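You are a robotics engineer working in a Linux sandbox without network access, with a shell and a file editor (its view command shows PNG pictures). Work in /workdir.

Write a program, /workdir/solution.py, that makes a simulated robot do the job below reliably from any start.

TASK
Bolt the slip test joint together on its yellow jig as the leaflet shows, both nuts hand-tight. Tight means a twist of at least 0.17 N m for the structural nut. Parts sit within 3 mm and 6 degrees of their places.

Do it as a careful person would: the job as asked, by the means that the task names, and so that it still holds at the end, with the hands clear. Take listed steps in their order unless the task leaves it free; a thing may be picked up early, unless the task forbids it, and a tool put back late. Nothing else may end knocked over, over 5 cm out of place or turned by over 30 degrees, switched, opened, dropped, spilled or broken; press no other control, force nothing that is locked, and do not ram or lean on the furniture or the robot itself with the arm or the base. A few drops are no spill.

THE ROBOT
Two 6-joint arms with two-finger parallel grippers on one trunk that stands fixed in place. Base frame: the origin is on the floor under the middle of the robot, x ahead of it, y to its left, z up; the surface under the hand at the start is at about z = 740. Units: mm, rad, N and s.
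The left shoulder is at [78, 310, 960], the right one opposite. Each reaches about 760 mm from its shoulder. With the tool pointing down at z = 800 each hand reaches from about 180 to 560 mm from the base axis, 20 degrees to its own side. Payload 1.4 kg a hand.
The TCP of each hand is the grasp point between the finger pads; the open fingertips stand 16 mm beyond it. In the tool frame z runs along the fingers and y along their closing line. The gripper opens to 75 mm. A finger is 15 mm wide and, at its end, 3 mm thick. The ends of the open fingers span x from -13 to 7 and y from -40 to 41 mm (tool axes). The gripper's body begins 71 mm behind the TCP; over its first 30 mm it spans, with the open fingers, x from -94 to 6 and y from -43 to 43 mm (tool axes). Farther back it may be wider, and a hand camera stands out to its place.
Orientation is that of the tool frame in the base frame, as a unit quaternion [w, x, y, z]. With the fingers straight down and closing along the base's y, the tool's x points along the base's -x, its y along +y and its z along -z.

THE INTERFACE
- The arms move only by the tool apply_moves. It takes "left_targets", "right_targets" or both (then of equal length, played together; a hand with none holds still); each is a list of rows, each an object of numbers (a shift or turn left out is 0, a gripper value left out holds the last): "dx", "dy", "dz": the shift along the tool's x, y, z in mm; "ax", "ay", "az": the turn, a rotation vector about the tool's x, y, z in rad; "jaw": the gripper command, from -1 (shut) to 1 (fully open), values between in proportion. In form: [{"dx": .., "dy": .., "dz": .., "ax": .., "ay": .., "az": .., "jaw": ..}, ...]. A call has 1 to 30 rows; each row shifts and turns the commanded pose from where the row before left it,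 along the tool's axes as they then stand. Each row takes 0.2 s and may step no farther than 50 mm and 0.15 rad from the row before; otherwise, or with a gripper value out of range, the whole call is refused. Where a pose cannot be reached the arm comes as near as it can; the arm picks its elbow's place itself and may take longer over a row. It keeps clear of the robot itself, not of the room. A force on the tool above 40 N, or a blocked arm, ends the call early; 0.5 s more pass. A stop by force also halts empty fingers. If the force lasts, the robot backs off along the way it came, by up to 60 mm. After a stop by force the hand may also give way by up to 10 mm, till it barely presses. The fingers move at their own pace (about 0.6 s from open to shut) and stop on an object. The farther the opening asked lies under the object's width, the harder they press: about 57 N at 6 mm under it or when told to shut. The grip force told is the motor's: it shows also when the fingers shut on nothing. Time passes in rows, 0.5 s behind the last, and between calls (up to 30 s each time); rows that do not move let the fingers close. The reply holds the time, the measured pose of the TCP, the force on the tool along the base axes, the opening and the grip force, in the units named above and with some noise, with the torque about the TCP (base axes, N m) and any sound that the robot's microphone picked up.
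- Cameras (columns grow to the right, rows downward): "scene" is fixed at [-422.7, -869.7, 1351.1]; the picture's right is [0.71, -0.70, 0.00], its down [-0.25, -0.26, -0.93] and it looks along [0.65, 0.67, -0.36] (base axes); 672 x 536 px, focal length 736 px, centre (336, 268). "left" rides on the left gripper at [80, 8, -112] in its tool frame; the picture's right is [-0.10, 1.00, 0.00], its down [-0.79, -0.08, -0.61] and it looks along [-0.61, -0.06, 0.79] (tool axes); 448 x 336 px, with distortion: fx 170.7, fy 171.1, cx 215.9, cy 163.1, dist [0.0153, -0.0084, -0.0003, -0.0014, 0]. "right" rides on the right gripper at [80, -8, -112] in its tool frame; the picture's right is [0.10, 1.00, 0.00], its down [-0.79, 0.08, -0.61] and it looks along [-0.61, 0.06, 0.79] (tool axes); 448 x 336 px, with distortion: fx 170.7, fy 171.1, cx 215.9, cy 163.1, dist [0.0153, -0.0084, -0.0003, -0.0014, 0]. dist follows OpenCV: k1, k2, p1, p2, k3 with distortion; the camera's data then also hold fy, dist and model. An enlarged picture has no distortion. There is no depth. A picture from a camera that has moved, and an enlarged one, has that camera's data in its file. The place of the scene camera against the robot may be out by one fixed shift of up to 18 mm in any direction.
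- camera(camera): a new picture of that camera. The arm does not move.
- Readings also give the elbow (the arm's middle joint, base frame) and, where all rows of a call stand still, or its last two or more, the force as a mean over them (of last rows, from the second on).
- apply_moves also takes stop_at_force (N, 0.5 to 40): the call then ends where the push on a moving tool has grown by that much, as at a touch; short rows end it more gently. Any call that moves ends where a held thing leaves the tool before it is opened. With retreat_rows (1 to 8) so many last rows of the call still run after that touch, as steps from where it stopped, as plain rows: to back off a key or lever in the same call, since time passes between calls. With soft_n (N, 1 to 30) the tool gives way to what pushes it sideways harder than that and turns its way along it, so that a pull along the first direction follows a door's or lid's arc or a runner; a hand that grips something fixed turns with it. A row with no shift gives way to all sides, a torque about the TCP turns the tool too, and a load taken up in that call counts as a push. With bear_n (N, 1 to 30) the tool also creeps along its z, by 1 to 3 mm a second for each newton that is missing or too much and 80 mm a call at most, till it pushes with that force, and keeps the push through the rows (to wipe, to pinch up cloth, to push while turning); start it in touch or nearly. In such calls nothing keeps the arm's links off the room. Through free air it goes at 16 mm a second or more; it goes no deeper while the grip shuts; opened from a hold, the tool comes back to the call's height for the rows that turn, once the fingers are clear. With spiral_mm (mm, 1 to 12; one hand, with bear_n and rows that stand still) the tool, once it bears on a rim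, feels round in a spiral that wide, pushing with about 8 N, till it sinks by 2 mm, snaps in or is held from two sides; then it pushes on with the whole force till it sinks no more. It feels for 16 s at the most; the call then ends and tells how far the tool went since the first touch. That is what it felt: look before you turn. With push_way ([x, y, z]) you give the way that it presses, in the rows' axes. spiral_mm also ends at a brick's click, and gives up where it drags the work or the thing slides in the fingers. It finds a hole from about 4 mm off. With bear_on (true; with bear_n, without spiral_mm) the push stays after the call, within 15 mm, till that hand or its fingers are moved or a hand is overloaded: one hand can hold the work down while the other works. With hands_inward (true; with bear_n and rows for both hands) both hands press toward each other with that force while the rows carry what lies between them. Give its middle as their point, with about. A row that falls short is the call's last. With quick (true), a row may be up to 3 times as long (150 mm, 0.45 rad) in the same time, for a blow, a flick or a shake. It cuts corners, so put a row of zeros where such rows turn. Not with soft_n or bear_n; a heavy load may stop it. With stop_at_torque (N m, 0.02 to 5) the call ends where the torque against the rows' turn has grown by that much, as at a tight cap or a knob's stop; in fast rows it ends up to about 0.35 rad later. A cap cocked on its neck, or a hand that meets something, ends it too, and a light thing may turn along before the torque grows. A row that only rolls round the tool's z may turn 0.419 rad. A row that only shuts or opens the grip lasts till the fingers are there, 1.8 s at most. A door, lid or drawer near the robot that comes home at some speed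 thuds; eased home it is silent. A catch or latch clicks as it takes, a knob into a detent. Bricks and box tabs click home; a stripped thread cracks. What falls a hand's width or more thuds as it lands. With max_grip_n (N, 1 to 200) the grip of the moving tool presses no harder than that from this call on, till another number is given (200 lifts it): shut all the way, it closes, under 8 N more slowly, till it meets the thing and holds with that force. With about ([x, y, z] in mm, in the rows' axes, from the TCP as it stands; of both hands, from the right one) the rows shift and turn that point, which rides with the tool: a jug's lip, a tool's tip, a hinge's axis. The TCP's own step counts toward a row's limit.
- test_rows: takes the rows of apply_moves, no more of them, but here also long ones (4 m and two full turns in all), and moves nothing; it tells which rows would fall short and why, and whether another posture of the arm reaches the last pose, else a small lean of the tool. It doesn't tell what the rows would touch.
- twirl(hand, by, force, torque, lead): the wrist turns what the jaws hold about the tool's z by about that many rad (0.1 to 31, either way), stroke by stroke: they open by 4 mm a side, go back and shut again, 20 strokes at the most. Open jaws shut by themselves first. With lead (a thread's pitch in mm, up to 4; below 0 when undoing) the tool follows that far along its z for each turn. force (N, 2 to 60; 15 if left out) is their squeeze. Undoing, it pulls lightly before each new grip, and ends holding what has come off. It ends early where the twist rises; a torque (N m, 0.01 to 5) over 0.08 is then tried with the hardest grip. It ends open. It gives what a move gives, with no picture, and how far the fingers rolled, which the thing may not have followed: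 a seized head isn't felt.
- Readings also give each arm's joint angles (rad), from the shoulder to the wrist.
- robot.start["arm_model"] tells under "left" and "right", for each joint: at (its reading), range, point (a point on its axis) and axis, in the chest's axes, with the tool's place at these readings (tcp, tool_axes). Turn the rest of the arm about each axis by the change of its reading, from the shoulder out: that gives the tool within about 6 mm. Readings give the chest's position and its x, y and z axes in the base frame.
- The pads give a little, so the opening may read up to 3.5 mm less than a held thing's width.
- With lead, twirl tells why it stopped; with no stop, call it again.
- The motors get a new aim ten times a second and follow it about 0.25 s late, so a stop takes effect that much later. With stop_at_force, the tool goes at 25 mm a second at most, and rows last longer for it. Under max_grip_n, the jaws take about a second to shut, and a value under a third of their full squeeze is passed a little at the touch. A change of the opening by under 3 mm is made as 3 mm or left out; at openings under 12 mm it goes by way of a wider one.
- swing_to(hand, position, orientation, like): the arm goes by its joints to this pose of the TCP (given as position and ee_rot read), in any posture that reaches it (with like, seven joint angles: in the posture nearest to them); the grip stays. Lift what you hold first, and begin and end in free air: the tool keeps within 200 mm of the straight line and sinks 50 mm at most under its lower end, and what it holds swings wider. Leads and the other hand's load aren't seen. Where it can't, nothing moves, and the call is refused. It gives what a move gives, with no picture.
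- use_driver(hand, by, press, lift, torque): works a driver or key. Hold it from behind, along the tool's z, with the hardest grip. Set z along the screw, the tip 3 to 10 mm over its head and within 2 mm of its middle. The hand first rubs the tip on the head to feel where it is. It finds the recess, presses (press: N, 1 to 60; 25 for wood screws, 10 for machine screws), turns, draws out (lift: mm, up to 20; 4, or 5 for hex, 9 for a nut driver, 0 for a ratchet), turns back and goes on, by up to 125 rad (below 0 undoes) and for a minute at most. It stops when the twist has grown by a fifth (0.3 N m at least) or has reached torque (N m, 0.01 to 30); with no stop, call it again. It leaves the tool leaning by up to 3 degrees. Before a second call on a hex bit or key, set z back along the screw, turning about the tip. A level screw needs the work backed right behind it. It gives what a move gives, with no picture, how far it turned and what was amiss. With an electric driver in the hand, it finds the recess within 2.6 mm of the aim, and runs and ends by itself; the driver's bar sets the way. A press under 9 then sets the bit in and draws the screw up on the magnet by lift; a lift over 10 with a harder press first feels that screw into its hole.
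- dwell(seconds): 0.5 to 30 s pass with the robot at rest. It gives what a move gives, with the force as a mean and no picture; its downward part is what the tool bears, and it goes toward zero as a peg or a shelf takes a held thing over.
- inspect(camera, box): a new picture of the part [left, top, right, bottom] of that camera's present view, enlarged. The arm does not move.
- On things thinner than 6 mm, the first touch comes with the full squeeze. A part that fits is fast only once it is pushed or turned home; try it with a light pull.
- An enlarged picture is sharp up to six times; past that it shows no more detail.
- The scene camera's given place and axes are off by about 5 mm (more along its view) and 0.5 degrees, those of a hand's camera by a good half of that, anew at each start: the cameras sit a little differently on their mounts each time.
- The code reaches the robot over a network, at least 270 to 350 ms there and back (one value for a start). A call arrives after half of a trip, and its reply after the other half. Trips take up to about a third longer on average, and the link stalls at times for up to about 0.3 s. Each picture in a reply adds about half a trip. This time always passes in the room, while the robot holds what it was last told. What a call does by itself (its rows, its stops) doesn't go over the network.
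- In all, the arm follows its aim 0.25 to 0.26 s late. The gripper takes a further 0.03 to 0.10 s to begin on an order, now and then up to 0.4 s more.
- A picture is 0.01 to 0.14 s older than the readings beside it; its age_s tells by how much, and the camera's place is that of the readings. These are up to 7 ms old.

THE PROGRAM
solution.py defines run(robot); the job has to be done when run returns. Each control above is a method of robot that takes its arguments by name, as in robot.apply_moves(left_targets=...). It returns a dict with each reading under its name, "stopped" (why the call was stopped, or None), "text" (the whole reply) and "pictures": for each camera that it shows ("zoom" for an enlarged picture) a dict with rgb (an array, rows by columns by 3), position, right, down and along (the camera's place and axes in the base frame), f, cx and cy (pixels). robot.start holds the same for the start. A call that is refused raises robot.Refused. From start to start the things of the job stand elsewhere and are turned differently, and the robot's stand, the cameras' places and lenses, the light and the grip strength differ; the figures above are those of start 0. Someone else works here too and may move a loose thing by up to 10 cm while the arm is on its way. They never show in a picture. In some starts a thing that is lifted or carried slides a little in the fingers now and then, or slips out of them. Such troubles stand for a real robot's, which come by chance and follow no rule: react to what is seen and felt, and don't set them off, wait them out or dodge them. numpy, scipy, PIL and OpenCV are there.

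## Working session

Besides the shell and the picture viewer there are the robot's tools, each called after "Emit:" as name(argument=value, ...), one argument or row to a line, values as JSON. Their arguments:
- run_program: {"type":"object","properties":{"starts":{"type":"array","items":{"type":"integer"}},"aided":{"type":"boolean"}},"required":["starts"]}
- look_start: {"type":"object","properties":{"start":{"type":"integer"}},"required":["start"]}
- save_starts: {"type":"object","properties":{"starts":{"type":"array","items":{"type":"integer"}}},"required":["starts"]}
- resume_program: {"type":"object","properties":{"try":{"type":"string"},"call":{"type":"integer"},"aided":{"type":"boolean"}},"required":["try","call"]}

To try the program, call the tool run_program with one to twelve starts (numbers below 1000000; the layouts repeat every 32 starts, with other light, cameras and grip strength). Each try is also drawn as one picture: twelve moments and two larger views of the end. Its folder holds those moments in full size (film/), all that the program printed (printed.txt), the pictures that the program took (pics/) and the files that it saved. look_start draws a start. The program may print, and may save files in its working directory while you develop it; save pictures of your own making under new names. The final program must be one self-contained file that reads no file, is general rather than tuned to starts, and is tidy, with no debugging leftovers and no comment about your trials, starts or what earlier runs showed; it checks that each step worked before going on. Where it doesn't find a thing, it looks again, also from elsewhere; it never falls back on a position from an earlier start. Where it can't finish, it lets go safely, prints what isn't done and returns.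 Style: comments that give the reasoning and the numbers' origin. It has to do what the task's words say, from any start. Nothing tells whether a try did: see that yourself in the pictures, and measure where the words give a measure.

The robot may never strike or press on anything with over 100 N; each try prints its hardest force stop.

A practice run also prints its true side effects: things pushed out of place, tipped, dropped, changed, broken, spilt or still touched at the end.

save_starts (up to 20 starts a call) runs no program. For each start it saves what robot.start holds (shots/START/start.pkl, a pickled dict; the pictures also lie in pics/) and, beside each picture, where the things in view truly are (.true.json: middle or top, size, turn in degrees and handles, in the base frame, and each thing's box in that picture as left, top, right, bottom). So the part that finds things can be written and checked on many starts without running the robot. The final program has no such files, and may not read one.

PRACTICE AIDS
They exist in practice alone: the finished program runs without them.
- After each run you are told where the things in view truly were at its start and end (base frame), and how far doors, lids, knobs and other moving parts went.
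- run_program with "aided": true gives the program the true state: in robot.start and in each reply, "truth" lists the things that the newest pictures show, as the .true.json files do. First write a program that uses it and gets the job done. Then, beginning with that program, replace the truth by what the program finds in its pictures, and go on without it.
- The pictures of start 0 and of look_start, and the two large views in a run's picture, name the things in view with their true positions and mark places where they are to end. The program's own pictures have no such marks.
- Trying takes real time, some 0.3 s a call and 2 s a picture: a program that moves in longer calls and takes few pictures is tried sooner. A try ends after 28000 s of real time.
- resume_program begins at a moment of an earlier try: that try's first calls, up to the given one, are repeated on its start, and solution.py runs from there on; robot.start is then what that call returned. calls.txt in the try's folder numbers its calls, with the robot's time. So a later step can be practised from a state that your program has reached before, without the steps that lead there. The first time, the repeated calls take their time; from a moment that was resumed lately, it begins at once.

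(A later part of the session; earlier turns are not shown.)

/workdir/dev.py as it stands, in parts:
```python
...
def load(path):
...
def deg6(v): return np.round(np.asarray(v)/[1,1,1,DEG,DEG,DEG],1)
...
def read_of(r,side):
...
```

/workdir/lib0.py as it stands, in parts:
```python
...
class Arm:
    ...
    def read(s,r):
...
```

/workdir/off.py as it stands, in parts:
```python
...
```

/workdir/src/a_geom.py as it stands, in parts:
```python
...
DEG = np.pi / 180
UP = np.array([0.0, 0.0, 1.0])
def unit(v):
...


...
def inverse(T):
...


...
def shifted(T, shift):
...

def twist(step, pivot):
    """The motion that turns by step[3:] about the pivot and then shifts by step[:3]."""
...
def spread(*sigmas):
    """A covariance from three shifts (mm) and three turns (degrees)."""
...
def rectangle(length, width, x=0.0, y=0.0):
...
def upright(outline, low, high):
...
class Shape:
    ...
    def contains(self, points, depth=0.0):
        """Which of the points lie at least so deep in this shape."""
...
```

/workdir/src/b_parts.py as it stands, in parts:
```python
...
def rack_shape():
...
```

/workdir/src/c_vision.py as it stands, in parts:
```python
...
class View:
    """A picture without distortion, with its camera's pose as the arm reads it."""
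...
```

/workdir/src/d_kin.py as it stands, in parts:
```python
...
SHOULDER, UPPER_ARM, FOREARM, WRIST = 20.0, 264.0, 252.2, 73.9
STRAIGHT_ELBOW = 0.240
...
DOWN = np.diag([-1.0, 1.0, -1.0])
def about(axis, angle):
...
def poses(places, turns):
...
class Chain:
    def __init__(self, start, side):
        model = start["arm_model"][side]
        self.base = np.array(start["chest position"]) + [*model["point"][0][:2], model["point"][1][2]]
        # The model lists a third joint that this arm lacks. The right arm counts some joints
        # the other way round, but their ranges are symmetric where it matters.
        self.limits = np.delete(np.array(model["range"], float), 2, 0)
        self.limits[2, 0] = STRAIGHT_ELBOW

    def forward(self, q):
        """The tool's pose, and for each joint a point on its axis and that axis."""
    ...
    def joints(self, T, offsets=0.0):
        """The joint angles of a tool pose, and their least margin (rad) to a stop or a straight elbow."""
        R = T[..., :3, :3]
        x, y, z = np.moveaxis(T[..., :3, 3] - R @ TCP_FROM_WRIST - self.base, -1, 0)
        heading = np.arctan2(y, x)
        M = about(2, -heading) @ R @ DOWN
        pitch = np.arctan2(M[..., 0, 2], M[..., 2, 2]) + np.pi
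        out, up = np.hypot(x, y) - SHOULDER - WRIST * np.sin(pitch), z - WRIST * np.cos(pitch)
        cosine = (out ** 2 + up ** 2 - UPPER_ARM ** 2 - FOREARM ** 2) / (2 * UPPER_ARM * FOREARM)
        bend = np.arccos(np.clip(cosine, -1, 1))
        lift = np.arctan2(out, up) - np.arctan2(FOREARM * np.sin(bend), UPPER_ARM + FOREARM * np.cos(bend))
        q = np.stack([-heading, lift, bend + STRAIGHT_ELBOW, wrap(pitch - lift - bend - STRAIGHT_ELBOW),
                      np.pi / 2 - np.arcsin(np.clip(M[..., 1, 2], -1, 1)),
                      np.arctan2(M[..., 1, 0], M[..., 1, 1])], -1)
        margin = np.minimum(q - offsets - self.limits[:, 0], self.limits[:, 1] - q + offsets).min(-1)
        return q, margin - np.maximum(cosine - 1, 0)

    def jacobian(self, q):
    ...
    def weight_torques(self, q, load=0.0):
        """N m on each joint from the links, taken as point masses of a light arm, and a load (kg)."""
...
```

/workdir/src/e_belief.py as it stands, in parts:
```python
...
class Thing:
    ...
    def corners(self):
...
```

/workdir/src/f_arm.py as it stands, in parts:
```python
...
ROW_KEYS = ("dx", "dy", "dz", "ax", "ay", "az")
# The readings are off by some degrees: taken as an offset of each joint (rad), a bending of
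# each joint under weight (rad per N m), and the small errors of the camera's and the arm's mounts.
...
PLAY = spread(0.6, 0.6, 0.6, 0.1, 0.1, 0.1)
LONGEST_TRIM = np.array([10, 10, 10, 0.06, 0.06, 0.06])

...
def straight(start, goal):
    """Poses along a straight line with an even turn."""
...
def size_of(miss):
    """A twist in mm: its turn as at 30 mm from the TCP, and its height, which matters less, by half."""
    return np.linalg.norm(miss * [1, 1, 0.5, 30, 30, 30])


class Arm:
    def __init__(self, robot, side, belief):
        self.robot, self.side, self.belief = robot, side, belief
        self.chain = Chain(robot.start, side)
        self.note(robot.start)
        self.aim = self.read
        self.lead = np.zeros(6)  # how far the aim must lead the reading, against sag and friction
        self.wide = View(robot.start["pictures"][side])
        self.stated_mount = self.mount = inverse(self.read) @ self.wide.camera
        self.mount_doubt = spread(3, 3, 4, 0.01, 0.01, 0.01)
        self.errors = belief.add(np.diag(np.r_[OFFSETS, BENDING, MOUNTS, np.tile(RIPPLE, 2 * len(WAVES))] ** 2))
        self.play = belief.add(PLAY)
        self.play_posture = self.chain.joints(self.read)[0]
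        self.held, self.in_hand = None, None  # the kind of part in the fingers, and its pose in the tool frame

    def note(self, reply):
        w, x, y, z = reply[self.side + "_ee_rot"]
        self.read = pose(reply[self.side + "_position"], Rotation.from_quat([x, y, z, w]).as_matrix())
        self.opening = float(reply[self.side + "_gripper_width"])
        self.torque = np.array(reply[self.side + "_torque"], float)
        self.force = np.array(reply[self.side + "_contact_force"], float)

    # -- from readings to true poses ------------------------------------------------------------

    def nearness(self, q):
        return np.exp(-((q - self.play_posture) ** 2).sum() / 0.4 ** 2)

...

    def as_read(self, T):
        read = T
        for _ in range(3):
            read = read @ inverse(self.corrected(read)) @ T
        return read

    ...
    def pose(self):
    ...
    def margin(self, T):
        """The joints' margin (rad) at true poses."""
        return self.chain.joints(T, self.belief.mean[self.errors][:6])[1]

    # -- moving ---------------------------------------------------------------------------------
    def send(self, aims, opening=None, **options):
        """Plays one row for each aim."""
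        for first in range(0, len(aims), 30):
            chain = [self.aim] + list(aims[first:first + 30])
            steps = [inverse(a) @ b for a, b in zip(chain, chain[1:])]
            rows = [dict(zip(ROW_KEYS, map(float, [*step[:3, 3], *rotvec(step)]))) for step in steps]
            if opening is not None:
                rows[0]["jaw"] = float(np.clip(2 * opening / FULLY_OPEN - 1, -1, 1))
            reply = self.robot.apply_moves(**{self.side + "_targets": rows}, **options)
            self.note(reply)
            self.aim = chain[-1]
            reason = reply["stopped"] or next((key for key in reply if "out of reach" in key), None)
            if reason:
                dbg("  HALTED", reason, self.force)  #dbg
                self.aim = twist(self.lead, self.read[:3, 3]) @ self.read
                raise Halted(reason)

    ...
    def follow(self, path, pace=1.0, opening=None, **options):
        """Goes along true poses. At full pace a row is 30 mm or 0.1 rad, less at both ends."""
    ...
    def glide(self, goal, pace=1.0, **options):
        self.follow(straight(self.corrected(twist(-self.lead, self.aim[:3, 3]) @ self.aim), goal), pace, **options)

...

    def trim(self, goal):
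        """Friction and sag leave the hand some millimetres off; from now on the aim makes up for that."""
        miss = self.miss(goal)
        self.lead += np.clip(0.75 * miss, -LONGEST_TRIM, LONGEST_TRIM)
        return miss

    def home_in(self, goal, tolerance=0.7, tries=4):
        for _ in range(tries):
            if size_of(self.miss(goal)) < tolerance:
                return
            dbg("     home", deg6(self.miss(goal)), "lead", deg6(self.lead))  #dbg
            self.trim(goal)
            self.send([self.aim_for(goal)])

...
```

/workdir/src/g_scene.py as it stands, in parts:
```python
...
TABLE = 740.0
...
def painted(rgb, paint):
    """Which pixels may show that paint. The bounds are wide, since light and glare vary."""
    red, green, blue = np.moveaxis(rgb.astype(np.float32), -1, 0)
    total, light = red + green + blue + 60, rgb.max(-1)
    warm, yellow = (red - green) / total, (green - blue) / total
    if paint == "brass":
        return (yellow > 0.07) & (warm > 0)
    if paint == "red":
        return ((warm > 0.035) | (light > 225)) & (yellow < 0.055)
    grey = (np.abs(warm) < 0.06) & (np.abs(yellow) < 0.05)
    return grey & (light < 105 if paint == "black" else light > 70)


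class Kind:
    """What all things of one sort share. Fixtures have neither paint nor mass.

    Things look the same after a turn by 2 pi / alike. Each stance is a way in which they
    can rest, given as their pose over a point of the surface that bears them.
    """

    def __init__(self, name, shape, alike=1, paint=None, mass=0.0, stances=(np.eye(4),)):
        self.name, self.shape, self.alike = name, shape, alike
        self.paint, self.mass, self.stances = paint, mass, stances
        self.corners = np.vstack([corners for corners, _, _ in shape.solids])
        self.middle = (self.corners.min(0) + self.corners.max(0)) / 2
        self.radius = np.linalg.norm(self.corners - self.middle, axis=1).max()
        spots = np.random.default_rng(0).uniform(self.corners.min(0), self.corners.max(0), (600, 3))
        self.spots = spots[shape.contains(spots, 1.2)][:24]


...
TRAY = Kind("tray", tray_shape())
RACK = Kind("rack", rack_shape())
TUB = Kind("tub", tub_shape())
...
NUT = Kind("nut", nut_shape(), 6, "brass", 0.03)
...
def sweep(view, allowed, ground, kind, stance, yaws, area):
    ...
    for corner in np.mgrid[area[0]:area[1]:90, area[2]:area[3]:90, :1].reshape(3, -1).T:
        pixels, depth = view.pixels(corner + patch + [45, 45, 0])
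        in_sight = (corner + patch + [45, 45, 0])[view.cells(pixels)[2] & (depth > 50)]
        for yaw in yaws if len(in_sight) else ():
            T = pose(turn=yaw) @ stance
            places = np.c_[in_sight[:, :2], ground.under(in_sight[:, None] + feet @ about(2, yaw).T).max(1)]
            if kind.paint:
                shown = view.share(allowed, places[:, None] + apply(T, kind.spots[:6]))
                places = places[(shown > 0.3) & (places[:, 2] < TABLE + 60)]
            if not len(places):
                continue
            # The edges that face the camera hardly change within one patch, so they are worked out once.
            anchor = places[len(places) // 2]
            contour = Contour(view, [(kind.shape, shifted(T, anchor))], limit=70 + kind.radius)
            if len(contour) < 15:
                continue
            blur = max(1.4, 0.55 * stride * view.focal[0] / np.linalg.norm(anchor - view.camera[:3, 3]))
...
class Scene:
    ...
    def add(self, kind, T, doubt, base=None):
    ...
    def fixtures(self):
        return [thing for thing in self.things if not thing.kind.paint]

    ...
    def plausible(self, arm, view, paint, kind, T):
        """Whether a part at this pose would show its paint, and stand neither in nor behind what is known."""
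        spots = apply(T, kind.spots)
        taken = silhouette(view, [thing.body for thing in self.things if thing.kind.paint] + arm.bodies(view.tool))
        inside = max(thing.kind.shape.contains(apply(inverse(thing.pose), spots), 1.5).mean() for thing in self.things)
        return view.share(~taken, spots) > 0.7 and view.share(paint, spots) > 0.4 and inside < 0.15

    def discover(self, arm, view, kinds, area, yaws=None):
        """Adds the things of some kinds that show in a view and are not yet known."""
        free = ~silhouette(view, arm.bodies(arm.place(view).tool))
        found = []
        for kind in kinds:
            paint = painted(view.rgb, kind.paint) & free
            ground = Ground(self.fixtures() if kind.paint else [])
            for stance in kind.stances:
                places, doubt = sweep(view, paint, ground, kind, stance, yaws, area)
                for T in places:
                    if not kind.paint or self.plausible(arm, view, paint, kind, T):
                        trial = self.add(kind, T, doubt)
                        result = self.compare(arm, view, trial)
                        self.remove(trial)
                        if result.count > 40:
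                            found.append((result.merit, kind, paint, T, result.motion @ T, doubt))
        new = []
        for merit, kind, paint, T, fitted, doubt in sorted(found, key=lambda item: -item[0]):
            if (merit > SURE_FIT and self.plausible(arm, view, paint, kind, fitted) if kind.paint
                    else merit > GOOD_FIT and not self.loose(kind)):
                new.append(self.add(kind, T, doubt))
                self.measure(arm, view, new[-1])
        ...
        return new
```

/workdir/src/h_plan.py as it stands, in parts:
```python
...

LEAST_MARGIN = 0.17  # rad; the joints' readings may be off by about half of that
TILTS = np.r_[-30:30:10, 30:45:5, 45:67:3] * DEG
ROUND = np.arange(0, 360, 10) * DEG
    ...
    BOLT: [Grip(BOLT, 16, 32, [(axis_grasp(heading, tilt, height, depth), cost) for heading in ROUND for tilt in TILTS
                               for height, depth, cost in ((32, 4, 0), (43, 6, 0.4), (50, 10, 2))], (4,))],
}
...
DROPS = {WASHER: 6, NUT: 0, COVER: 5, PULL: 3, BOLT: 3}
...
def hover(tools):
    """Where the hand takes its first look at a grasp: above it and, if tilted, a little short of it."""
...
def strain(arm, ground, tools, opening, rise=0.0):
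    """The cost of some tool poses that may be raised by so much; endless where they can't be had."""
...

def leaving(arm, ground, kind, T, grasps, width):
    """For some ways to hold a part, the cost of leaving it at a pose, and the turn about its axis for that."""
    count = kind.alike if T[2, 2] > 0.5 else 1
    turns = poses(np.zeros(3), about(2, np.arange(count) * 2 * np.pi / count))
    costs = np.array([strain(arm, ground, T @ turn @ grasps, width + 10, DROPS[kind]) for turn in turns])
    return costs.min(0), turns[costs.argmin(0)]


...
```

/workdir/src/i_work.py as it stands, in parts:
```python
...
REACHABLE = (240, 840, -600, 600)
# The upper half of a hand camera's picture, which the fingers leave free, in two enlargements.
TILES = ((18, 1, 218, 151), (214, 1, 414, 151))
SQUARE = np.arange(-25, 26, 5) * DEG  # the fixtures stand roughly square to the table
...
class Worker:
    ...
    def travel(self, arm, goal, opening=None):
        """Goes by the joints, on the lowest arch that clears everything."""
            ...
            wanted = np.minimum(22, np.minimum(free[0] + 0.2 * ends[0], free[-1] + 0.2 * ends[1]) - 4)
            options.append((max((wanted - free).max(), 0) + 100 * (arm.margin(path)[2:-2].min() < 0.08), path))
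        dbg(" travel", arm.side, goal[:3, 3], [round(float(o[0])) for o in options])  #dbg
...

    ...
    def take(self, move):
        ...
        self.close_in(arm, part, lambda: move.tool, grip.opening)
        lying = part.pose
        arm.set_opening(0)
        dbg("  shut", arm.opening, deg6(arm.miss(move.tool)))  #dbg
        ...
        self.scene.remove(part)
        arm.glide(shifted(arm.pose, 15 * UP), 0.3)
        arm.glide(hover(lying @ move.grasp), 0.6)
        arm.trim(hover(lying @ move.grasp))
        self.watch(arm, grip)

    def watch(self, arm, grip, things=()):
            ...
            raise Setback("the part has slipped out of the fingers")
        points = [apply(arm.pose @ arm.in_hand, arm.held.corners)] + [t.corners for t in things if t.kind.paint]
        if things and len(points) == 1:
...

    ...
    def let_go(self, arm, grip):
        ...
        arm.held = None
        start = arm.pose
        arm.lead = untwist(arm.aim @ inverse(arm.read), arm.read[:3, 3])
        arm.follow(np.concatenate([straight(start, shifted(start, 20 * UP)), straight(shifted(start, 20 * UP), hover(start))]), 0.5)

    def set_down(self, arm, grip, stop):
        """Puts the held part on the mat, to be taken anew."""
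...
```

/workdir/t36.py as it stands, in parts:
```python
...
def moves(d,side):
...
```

```bash
cd /workdir; cat > t37.py <<'E'
from t36 import *
M=moves('runs/010_start16','right')
for m in M:
    if 68<=m['i']<=96:
        dc=m['c'][-1]-m['c0'];dq=m['q']-m['q0'];lag=m['c'][-1]-m['q']
        print(m['i'],len(m['c']),'dcmd',np.round(dc/DEG,2)[:4],'dq',np.round(dq/DEG,2)[:4],'lag',np.round(lag/DEG,2),'cart dc',deg6(m['J']@dc)[:3],'dq',deg6(m['J']@dq)[:3])
E
python t37.py
```

```text
69 16 dcmd [-38.49  50.15 -81.86  20.05] dq [-38.18  50.26 -82.63  20.68] lag [-0.09 -0.49  0.76 -0.57 -0.4  -0.62] cart dc [-81.8 393.6 -55.1] dq [-81.  393.3 -52.5]
72 2 dcmd [ 0.05 -0.11  5.84 -6.14] dq [ 0.07 -0.12  5.71 -5.55] lag [-0.11 -0.48  0.89 -1.17 -0.18 -0.41] cart dc [ -2.3  -0.9 -23.8] dq [ -3.4  -2.4 -23.9]
74 1 dcmd [-0.17 -0.34  0.67 -0.95] dq [-0.26 -0.08  0.58 -0.67] lag [-0.02 -0.75  0.98 -1.44 -0.06 -0.17] cart dc [1.  1.3 0.8] dq [-0.6  1.2 -1.7]
75 1 dcmd [ 0.1  -0.08 -0.09 -0.14] dq [ 0.07 -0.93  1.97 -1.78] lag [ 0.01  0.1  -1.08  0.2   0.16  0.1 ] cart dc [1.2 0.3 1.6] dq [ 0.5 -0.3  0.4]
76 1 dcmd [ 0.04  0.64 -1.62  1.23] dq [-0.05  0.89 -2.94  1.94] lag [ 0.1  -0.16  0.25 -0.51  0.38  0.21] cart dc [0.8 0.5 1.3] dq [2.7 2.2 5.4]
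78 1 dcmd [ 0.13 -0.38  1.46 -1.1 ] dq [ 0.16 -0.11  0.84 -0.32] lag [ 0.07 -0.43  0.87 -1.29  0.3   0.22] cart dc [-1.7  0.  -2.9] dq [-2.5 -0.5 -3.2]
79 1 dcmd [-0.02 -0.13  0.4  -0.4 ] dq [-0.12 -0.38  1.79 -1.33] lag [ 0.17 -0.18 -0.53 -0.36  0.33  0.12] cart dc [ 0.3 -0.3 -0.4] dq [-2.1 -0.8 -4.7]
80 1 dcmd [ 0.07  0.17 -0.99  0.62] dq [ 0.11  0.3  -1.83  0.67] lag [ 0.13 -0.31  0.32 -0.4   0.22 -0.03] cart dc [1.8 0.3 3.1] dq [4.8 1.9 6.7]
82 1 dcmd [-0.06  0.01  0.18  0.42] dq [ 0.05  0.06 -0.12  0.75] lag [ 0.01 -0.36  0.62 -0.73 -0.24 -0.4 ] cart dc [-2.  -1.6 -1.8] dq [-2.  -1.7 -1. ]
83 1 dcmd [-0.08 -0.08  0.4  -0.32] dq [-0.09 -0.44  1.95 -1.08] lag [ 0.03  0.   -0.93  0.04 -0.13 -0.25] cart dc [-0.5 -0.1 -1.1] dq [-3.3 -2.  -5.4]
84 1 dcmd [-0.01  0.28 -1.12  0.53] dq [-0.    0.35 -2.02  0.93] lag [ 0.02 -0.06 -0.03 -0.36 -0.2  -0.3 ] cart dc [1.9 1.3 2.9] dq [3.9 2.7 6.9]
86 1 dcmd [ 0.09  0.52 -0.66  0.7 ] dq [ 0.08  0.75 -1.14  0.73] lag [ 0.03 -0.3   0.45 -0.39  0.13  0.27] cart dc [-0.9 -0.6 -2.3] dq [ 0.6 -0.2 -1.9]
87 1 dcmd [-0.02 -0.35  0.83 -0.36] dq [-0.05 -0.3   1.33 -0.34] lag [ 0.05 -0.34 -0.04 -0.41  0.37  0.3 ] cart dc [-1.4 -0.6 -0.8] dq [-3.3 -2.3 -4.2]
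88 1 dcmd [ 0.01 -0.11 -0.18 -0.09] dq [-0.01  0.04 -0.38  0.05] lag [ 0.07 -0.5   0.16 -0.56  0.37  0.27] cart dc [1.  1.2 2.3] dq [0.9 1.3 1.7]
90 1 dcmd [ 0.04 -0.49  0.73 -0.55] dq [ 0.12 -0.53  0.74 -0.27] lag [-0.01 -0.46  0.15 -0.83  0.1   0.37] cart dc [ 0.2 -0.1  1.5] dq [-0.7 -0.6  1.5]
91 1 dcmd [-0.06  0.09 -0.14 -0.13] dq [-0.19 -0.24  0.48 -0.76] lag [ 0.12 -0.13 -0.47 -0.2   0.28  0.26] cart dc [0.8 0.5 0.1] dq [0.8 1.4 0.6]
92 1 dcmd [ 0.08  0.27 -0.52  0.45] dq [ 0.16  0.2  -1.12  0.7 ] lag [ 0.03 -0.06  0.13 -0.46 -0.05  0.06] cart dc [ 0.2 -0.5 -0.3] dq [1.9 0.5 3.5]
93 5 dcmd [-0.01  0.9   1.44 -2.34] dq [ 0.07  0.81  1.64 -1.92] lag [-0.04  0.03 -0.07 -0.88  0.05  0.12] cart dc [ -0.2  -0.1 -13.9] dq [ -1.6  -2.2 -14.8]
95 2 dcmd [-0.21  2.26 -4.25  2.76] dq [-0.25  1.9  -3.49  2.46] lag [-0.    0.4  -0.83 -0.58 -0.47 -0.09] cart dc [ 1.9  1.4 -2.1] dq [-0.2  2.2 -2.3]
```

```bash
cd /workdir; cat > t37.py <<'E'
from t36 import *
d='runs/010_start16';side='right'
M=moves(d,side);L=pickle.load(open(d+'/rec.pkl','rb'));mount=inverse(read_of(L[0][2],side))@View({**L[0][2]['pictures'][side],'rgb':np.full((336,448,3),99,np.uint8)}).camera
for m in M:
    if 68<=m['i']<=96:
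        r=L[m['i']][2];tau=m['J'].T@np.r_[np.array(r[side+'_contact_force'])/1000,r[side+'_torque']];lag=m['c'][-1]-m['q']
        nx=L[m['i']+1];dr=''
        if nx[0]!='apply_moves':
            p=list(nx[2]['pictures'].values())[0];dr=np.round(np.array(p['position'])-(read_of(r,side)@mount)[:3,3],1)
        print(m['i'],r['time_s'],'lag',np.round(lag/DEG,2),'tau',np.round(tau,2),'drift',dr)
print(L[75][1],L[75][2]['text'])
E
python t37.py
```

```text
69 144.3 lag [-0.09 -0.49  0.76 -0.57 -0.4  -0.62] tau [-0.07  3.09  4.11  3.34  0.09 -0.02] drift [ 0.6 -0.  -0.5]
72 147.4 lag [-0.11 -0.48  0.89 -1.17 -0.18 -0.41] tau [-0.06 -0.62 -1.67 -1.57 -0.02  0.03] drift [ 0.4 -0.3 -0.8]
74 149.2 lag [-0.02 -0.75  0.98 -1.44 -0.06 -0.17] tau [ 0.03 -0.74 -2.29 -2.24  0.04  0.08] drift 
75 150.3 lag [ 0.01  0.1  -1.08  0.2   0.16  0.1 ] tau [ 0.29 -0.5  -2.91 -3.   -0.18  0.05] drift 
76 151.5 lag [ 0.1  -0.16  0.25 -0.51  0.38  0.21] tau [-0.29  2.2   3.64  3.05  0.09 -0.08] drift [ 0.9 -0.4 -0.6]
78 153.3 lag [ 0.07 -0.43  0.87 -1.29  0.3   0.22] tau [-0.43  0.01  0.37  0.45  0.08 -0.09] drift 
79 154.4 lag [ 0.17 -0.18 -0.53 -0.36  0.33  0.12] tau [ 0.45 -0.54 -2.15 -2.13 -0.16  0.05] drift 
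80 155.4 lag [ 0.13 -0.31  0.32 -0.4   0.22 -0.03] tau [ 0.33  1.4   2.33  1.95 -0.1  -0.01] drift [ 0.7 -0.1 -0.3]
82 157.4 lag [ 0.01 -0.36  0.62 -0.73 -0.24 -0.4 ] tau [ 0.17  2.38  3.58  2.88 -0.04  0.03] drift 
83 158.4 lag [ 0.03  0.   -0.93  0.04 -0.13 -0.25] tau [-0.28 -0.43 -2.07 -2.11  0.06 -0.01] drift 
84 159.5 lag [ 0.02 -0.06 -0.03 -0.36 -0.2  -0.3 ] tau [ 0.16  1.7   2.27  1.72 -0.    0.04] drift [ 0.8 -0.1 -0.5]
86 161.5 lag [ 0.03 -0.3   0.45 -0.39  0.13  0.27] tau [-0.76  2.25  3.87  3.31  0.21 -0.11] drift 
87 162.6 lag [ 0.05 -0.34 -0.04 -0.41  0.37  0.3 ] tau [ 0.22  0.02 -1.52 -1.77 -0.09 -0.05] drift 
88 163.7 lag [ 0.07 -0.5   0.16 -0.56  0.37  0.27] tau [ 0.63  1.4   0.99  0.4  -0.22  0.02] drift [ 0.9 -0.4 -0.3]
90 165.6 lag [-0.01 -0.46  0.15 -0.83  0.1   0.37] tau [ 0.29 -0.9  -2.71 -2.64 -0.16  0.06] drift 
91 166.6 lag [ 0.12 -0.13 -0.47 -0.2   0.28  0.26] tau [ 0.05 -0.92 -3.2  -3.15 -0.03 -0.02] drift 
92 167.7 lag [ 0.03 -0.06  0.13 -0.46 -0.05  0.06] tau [-0.03  1.26  2.32  2.01  0.   -0.03] drift 
93 169.5 lag [-0.04  0.03 -0.07 -0.88  0.05  0.12] tau [-0.82  1.05  1.89  1.63  0.21 -0.11] drift [ 0.5 -0.2 -0.4]
95 171.6 lag [-0.    0.4  -0.83 -0.58 -0.47 -0.09] tau [ 0.39  1.4   2.14  1.78 -0.07  0.02] drift [ 1.  -0.4 -0.5]
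{'right_targets': [{'dx': -1.8215365561267163, 'dy': -0.44330577071536936, 'dz': -0.7736540341651903, 'ax': -0.004827642755958619, 'ay': -0.005627300135572677, 'az': -0.007115260265583038}]} time_s: 150.3
left_position: [271.7, 450.0, 998.9]
left_ee_rot: [0.039, -0.002, 0.999, 0.018]
left_contact_force: [0.6, -0.1, -0.5]
left_torque: [0.04, 0.02, 0.02]
left_gripper_width: 75.0
left_gripper_force: 0.1
left_joint angles: [-0.536, 0.016, 0.0, 1.726, 1.314, 1.562, -0.531]
left_elbow: [81.1, 312.0, 1224.0]
right_position: [549.1, 27.4, 802.8]
right_ee_rot: [0.245, -0.299, 0.917, 0.098]
right_contact_force: [12.3, 7.7, -3.0]
right_torque: [-0.08, 0.04, -0.03]
right_gripper_width: 14.6
right_gripper_force: 53.0
right_joint angles: [0.576, 1.114, 0.0, 0.874, 0.623, 1.508, -0.038]
right_elbow: [276.1, -160.0, 1077.1]
right joints allow a turn about the tool's z of: [2.094, -1.92]
chest position: [0.0, -0.1, 960.1]
chest axes: [[1.0, 0.0, 0.0], [0.0, 1.0, 0.0], [0.0, 0.0, 1.0]]
```

```bash
cd /workdir; cp -r src src_v1; python - <<'E'
import re
def sub(f,a,b,n=1):
    s=open(f).read();assert s.count(a)>=1,(f,a);assert n==0 or s.count(a)==n,(f,a,s.count(a));open(f,'w').write(s.replace(a,b))
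# --- kinematics: the elbow's margin in mm of reach
f='src/d_kin.py'
sub(f,"""        self.limits[2, 0] = STRAIGHT_ELBOW
""","")
sub(f,'''"""The joint angles of a tool pose, and their least margin (rad) to a stop or a straight elbow."""''',
'''"""The joint angles of a tool pose, and their least margin (rad); 60 mm of spare reach count as 1."""''')
sub(f,"""        return q, margin - np.maximum(cosine - 1, 0)""","""        return q, np.minimum(margin, (UPPER_ARM + FOREARM - np.hypot(out, up)) / 60)""")
# --- error model
f='src/f_arm.py'
s=open(f).read()
a=s.index("# The readings are off by some degrees");b=s.index("LONGEST_TRIM")
s=s[:a]+'''# The readings are off by some degrees but only some millimetres. That is taken as an offset of each
# joint (rad) that leaves the TCP right at a usual posture, a bending under weight (rad per N m), small
# shifts and turns of the arm and of the camera, and a loss of reach (mm) as the elbow straightens.
OFFSETS = np.array([0.2, 0.2, 0.2, 1.8, 1.6, 2.4]) * DEG
BENDING = np.array([0.0, 0.03, 0.03, 0.8, 1.0, 0.6]) * DEG
MOUNTS = np.r_[1.5, 1.5, 1.5, np.full(6, 0.55 * DEG)]
SHORTFALL, SHORTFALL_BENDS = np.array([8.0, 4.0]), np.array([0.3, 0.8])
BACKLASH = np.array([0.1, 0.01, 0.01, 0.01, 0.05, 0.02]) * DEG  # by which each link trails its motor
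# What that leaves is a smooth function of the posture, taken as a sum of random waves,
# and a little play that holds only near the present posture.
WAVES = np.random.default_rng(1).normal(size=(50, 6)) / 0.8
RIPPLE = np.array([1.3, 1.3, 1.3, 0.12 * DEG, 0.12 * DEG, 0.12 * DEG])
PLAY = spread(0.75, 0.75, 0.6, 0.14, 0.14, 0.14)
'''+s[b:]
open(f,'w').write(s)
sub(f,"""        self.note(robot.start)
        self.aim""","""        self.posture, self.slack = np.zeros(6), np.zeros(6)
        self.note(robot.start)
        self.aim""")
sub(f,"""        self.errors = belief.add(np.diag(np.r_[OFFSETS, BENDING, MOUNTS, np.tile(RIPPLE, 2 * len(WAVES))] ** 2))
        self.play = belief.add(PLAY)
        self.play_posture = self.chain.joints(self.read)[0]
""","""        usual = self.chain.joints(pose([400, np.sign(self.chain.base[1]) * 200, 800], DOWN))[0]
        self.usual_shift = self.chain.jacobian(usual) * np.repeat([1, 0], 3)[:, None]
        self.errors = belief.add(np.diag(np.r_[OFFSETS, BENDING, MOUNTS, SHORTFALL, np.tile(RIPPLE, 2 * len(WAVES))] ** 2))
        self.play, self.play_posture = belief.add(PLAY), self.posture
""")
sub(f,"""        self.force = np.array(reply[self.side + "_contact_force"], float)
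""","""        self.force = np.array(reply[self.side + "_contact_force"], float)
        q = self.chain.joints(self.read)[0]
        self.posture, self.slack = q, self.slack_at(q)
""")
s=open(f).read()
a=s.index("    def nearness");b=s.index("    def as_read")
s=s[:a]+'''    def slack_at(self, q):
        return np.clip(self.slack + q - self.posture, -BACKLASH, BACKLASH)

    def nearness(self, q):
        apart = np.linalg.norm(q - self.play_posture)
        return np.exp(-(apart / 0.4) ** 2) * np.interp(apart, (0.003, 0.02), (1, 0.85))

    def sensitivity(self, read):
        """How the true tool pose, as a twist about the TCP, depends on the filter's state."""
        q = self.chain.joints(read)[0]
        J, points = self.chain.jacobian(q), self.chain.forward(q)[1]
        torques = self.chain.weight_torques(q, self.held.mass if self.held else 0.0)
        outward = np.r_[unit(points[3] - points[1]), 0, 0, 0]
        waves = np.r_[np.cos(WAVES @ q), np.sin(WAVES @ q)] / np.sqrt(len(WAVES))
        H = np.zeros((6, len(self.belief.mean)))
        H[:, self.errors] = np.c_[J - self.usual_shift, J * torques, np.eye(6), np.eye(6, 3, -3) @ read[:3, :3],
                                  np.outer(outward, np.exp((STRAIGHT_ELBOW - q[2]) / SHORTFALL_BENDS)),
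                                  np.kron(waves, np.eye(6))]
        H[:, self.play] = self.nearness(q) * np.eye(6)
        return H

    def corrected(self, read):
        q = self.chain.joints(read)[0]
        error = self.sensitivity(read) @ self.belief.mean - self.chain.jacobian(q) @ self.slack_at(q)
        return twist(error, read[:3, 3]) @ read

'''+s[b:]
open(f,'w').write(s)
sub(f,"""        return self.chain.joints(T, self.belief.mean[self.errors][:6])[1]
""","""        offsets = self.belief.mean[self.errors][:6]
        return self.chain.joints(poses(T[..., :3, 3] + self.usual_shift[:3] @ offsets, T[..., :3, :3]), offsets)[1]

    @property
    def wanted(self):
        \"\"\"The true pose that the arm is told to hold.\"\"\"
        return self.corrected(twist(-self.lead, self.aim[:3, 3]) @ self.aim)
""")
sub(f,"self.follow(straight(self.corrected(twist(-self.lead, self.aim[:3, 3]) @ self.aim), goal), pace, **options)","self.follow(straight(self.wanted, goal), pace, **options)")
sub(f,"                self.aim = twist(self.lead, self.read[:3, 3]) @ self.read\n","                self.aim = self.read\n")
sub(f,"""    def trim(self, goal):""","""    def trim(self, goal, gain=0.75):""")
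sub(f,"""np.clip(0.75 * miss, -LONGEST_TRIM, LONGEST_TRIM)
        return miss""","""np.clip(gain * miss, -LONGEST_TRIM, LONGEST_TRIM)""")
sub(f,"""        for _ in range(tries):
            if size_of""","""        \"\"\"The joints stick and slip, so only the first correction is a bold one.\"\"\"
        for gain in (0.7, 0.4, 0.4, 0.4)[:tries]:
            if size_of""")
sub(f,"            self.trim(goal)\n","            self.trim(goal, gain)\n")
sub(f,'''its height, which matters less, by half."""
    return np.linalg.norm(miss * [1, 1, 0.5, 30, 30, 30])''','''its height, which matters less, by a third."""
    return np.linalg.norm(miss * [1, 1, 1 / 3, 30, 30, 30])''')
# --- scene
f='src/g_scene.py'
sub(f,'''    if paint == "red":''','''    if paint == "wood":
        return warm + yellow > 0.04
    if paint == "red":''')
sub(f,"Fixtures have neither paint nor mass.","Only the parts to be fitted have a mass.")
sub(f,"""mass=0.0, stances=(np.eye(4),)):""","""mass=0.0, stances=(np.eye(4),), spots=None):""")
sub(f,"""        spots = np.random.default_rng(0).uniform(self.corners.min(0), self.corners.max(0), (600, 3))
        self.spots = spots[shape.contains(spots, 1.2)][:24]
""","""        inside = np.random.default_rng(0).uniform(self.corners.min(0), self.corners.max(0), (600, 3))
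        self.spots = inside[shape.contains(inside, 1.2)][:24] if spots is None else spots  # where its paint shows
""")
sub(f,"""RACK = Kind("rack", rack_shape())""","""RACK = Kind("rack", rack_shape(), paint="wood", spots=upright(np.r_[rectangle(280, 150), rectangle(0, 150)[:2] * [[1], [-1]]], 7, 7)[:6])""")
s=open(f).read()
s=re.sub(r'RACK = Kind.*\n','RACK = Kind("rack", rack_shape(), paint="wood", spots=np.array([(x, y, 7) for x in (-135, 0, 135) for y in (75, -75)]))\n',s)
s=s.replace("if not thing.kind.paint]","if not thing.kind.mass]").replace("if thing.kind.paint]","if thing.kind.mass]").replace("self.fixtures() if kind.paint else []","[thing for thing in self.things if kind.mass and (thing.base or not thing.kind.mass)]")
s=s.replace("if not kind.paint or self.plausible","if not kind.mass or self.plausible").replace("kind, fitted) if kind.paint","kind, fitted) if kind.mass")
s=s.replace("(shown > 0.3) & (places[:, 2] < TABLE + 60)","(shown > (0.3 if kind.mass else 0.7)) & (places[:, 2] < TABLE + 75)")
s=s.replace("            paint = painted(view.rgb, kind.paint) & free\n","            paint = painted(view.rgb, kind.paint) & free if kind.mass else painted(view.rgb, kind.paint) | ~free\n")
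open(f,'w').write(s)
# --- plan
f='src/h_plan.py'
sub(f,"LEAST_MARGIN = 0.17  # rad; the joints' readings may be off by about half of that","LEAST_MARGIN = 0.03  # rad")
sub(f,"(50, 10, 2))], (4,))]","(50, 10, 2), (52, 13, 5))], (4,))]")
sub(f,'''def leaving(arm, ground, kind, T, grasps, width):
    """For some ways to hold a part, the cost of leaving it at a pose, and the turn about its axis for that."""
    count = kind.alike if T[2, 2] > 0.5 else 1
    turns = poses(np.zeros(3), about(2, np.arange(count) * 2 * np.pi / count))
    costs = np.array([strain(arm, ground, T @ turn @ grasps, width + 10, DROPS[kind]) for turn in turns])
    return costs.min(0), turns[costs.argmin(0)]
''','''def stroking(costs):
    """From the costs of headings 10 degrees apart, those of a clockwise stroke from each: by two flats, or by one."""
    one, two = (np.max([np.roll(costs, k, 0) for k in range(count + 1)], 0) for count in (6, 12))
    return np.minimum(one + 2, two)


def leaving(arm, ground, kind, T, grasps, width):
    """For some ways to hold a part, the cost of fitting it at a pose, and the turn about its axis for that."""
    turns = poses(np.zeros(3), about(2, ROUND if kind is NUT else ROUND[::36 // kind.alike]))
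    costs = np.array([strain(arm, ground, T @ turn @ grasps, width + 10, DROPS[kind]) for turn in turns])
    if kind is NUT:
        costs = stroking(costs)
    return costs.min(0), turns[costs.argmin(0)]
''')
# --- work
f='src/i_work.py'
sub(f,"""in two enlargements.
TILES = ((18, 1, 218, 151), (214, 1, 414, 151))""","""in three enlargements.
TILES = ((116, 1, 316, 151), (18, 1, 218, 151), (214, 1, 414, 151))""")
sub(f,"""            options.append((max((wanted - free).max(), 0) + 100 * (arm.margin(path)[2:-2].min() < 0.08), path))""",
"""            margin = arm.margin(path)
            options.append((max((wanted - free).max(), 0) + 100 * (margin.min() < min(0.1, *margin[[0, -1]]) - 0.02), path))""")
sub(f,"""        lying = part.pose
""","")
sub(f,"""        arm.glide(shifted(arm.pose, 15 * UP), 0.3)
        arm.glide(hover(lying @ move.grasp), 0.6)
        arm.trim(hover(lying @ move.grasp))
""","""        start = arm.pose
        arm.glide(shifted(start, 15 * UP), 0.3)
        arm.glide(hover(start), 0.6)
        arm.trim(hover(start))
""")
sub(f,"[t.corners for t in things if t.kind.paint]","[t.corners for t in things if t.kind.mass]")
E
python t30.py 2>&1 | cut -c1-230 | tail -34
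```

```text
(no output)
```

```bash
cd /workdir; cat t30.py
```

```text
from off import *
from truth import truth
KN={'structural bolt':BOLT,'structural nut':NUT,'hardened washer':WASHER,'cover plate':COVER,'pull plate':PULL,'bolt board':TRAY,'plate board':RACK}
LEAF={0:36,2:38,24:14,3:-37,15:-15,23:-5,1:0,16:21,7:16,28:0,26:-17,10:-22}
SEATS=[(BOLT,30,15,0),(BOLT,-30,15,0),(WASHER,30,25,0),(WASHER,-30,25,0),(COVER,0,29,0),(PULL,62,35,np.pi),(PULL,-62,35,0),(COVER,0,45,0),(WASHER,30,51,0),(WASHER,-30,51,0),(NUT,30,55,0),(NUT,-30,55,0)]
r=FR('runs/009_start0')
def build(st):
    B=Belief();arms=[Arm(r,s,B) for s in('right','left')];S=Scene(B);TR=truth(st);d=spread(1,1,1,1,1,1)
    W=[t['centre'] for t in TR if 'washer' in t['name']];jy=min((-100,-50,0,50,100),key=lambda y:abs(y-255-np.mean([w[1]-35 for w in W])))
    J=S.add(JIG,pose([550,jy,740]),d);S.add(TUB,pose([605,jy-488,740]),d);S.add(LEAFLET,pose([725,jy+LEAF.get(st,0),740]),d)
    pulls=sorted([t['centre'][0] for t in TR if t['name']=='pull plate'])
    for t in TR:
        k=KN.get(t['name'])
        if not k: continue
        yaw=(t['yaw']+90)*DEG;p=[*t['centre'][:2],t['foot_top_z'][0]]
        if k is BOLT and t['centre'][2]<755: T=pose([p[0]-4.7,p[1],740],0)@LYING
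        elif k is PULL: T=pose(p,wrap(yaw,np.pi)+(np.pi if p[0]<630 else 0))
        else: T=pose(p,yaw)
        S.add(k,T,d)
    if not S.loose(TRAY): S.add(TRAY,pose([np.mean([w[0] for w in W])+55,np.mean([w[1] for w in W])-35,740]),d)
    if not S.loose(RACK): C=[t for t in TR if 'plate' in t['name']];S.add(RACK,pose([*np.mean([t['centre'][:2] for t in C],0),740],wrap((C[0]['yaw']+90)*DEG,np.pi)),d)
    return arms,S,J,d
def ht(T): return '%d/%d'%(np.degrees(np.arctan2(-T[0,1],T[1,1])),-np.degrees(np.arcsin(T[2,0])))
if __name__=='__main__':
  for st in map(int,sys.argv[1:]):
    arms,S,J,d=build(st);line=f'{st}:';t0=time.time()
    for kind,y,z,yaw in SEATS:
        seat=J.pose@pose([0,y,z],yaw)
        for leg in range(3):
            if not S.loose(kind): line+=' (none)';break
            G=Ground(S.things);m=plan(arms,G,S.loose(kind),seat,J)
            if kind is PULL and (m is None or m.cost>7):
                p=S.loose(kind)[0];c,a,T=hook(arms,G,p);line+=f' hook(was {m.cost if m else 99:.1f}) c{c:.1f} {ht(p.pose@T)} m{a.margin(p.pose@T):.2f}';p.put(shifted(p.pose,[-85,0,0]),d);continue
            if m is None: line+=f' **{kind.name} NO PLAN {[p.middle.round() for p in S.loose(kind)]}**';break
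            if m.cost>3 or m.stop is not None or leg: line+=f' {kind.name[:4]}{m.part.middle[0]:.0f}{m.arm.side[0].upper()} c{m.cost:.1f} {ht(m.tool)} m{m.arm.margin(m.tool):.2f}'+(f' sk{(m.skew/DEG).round()}' if m.skew.any() else '')+(' >mat' if m.stop is not None else ';')
            if m.stop is None: m.part.put(seat,d,J);break
            m.part.put(m.stop,d)
    print(line,f'[{time.time()-t0:.0f}s]',flush=True)
```

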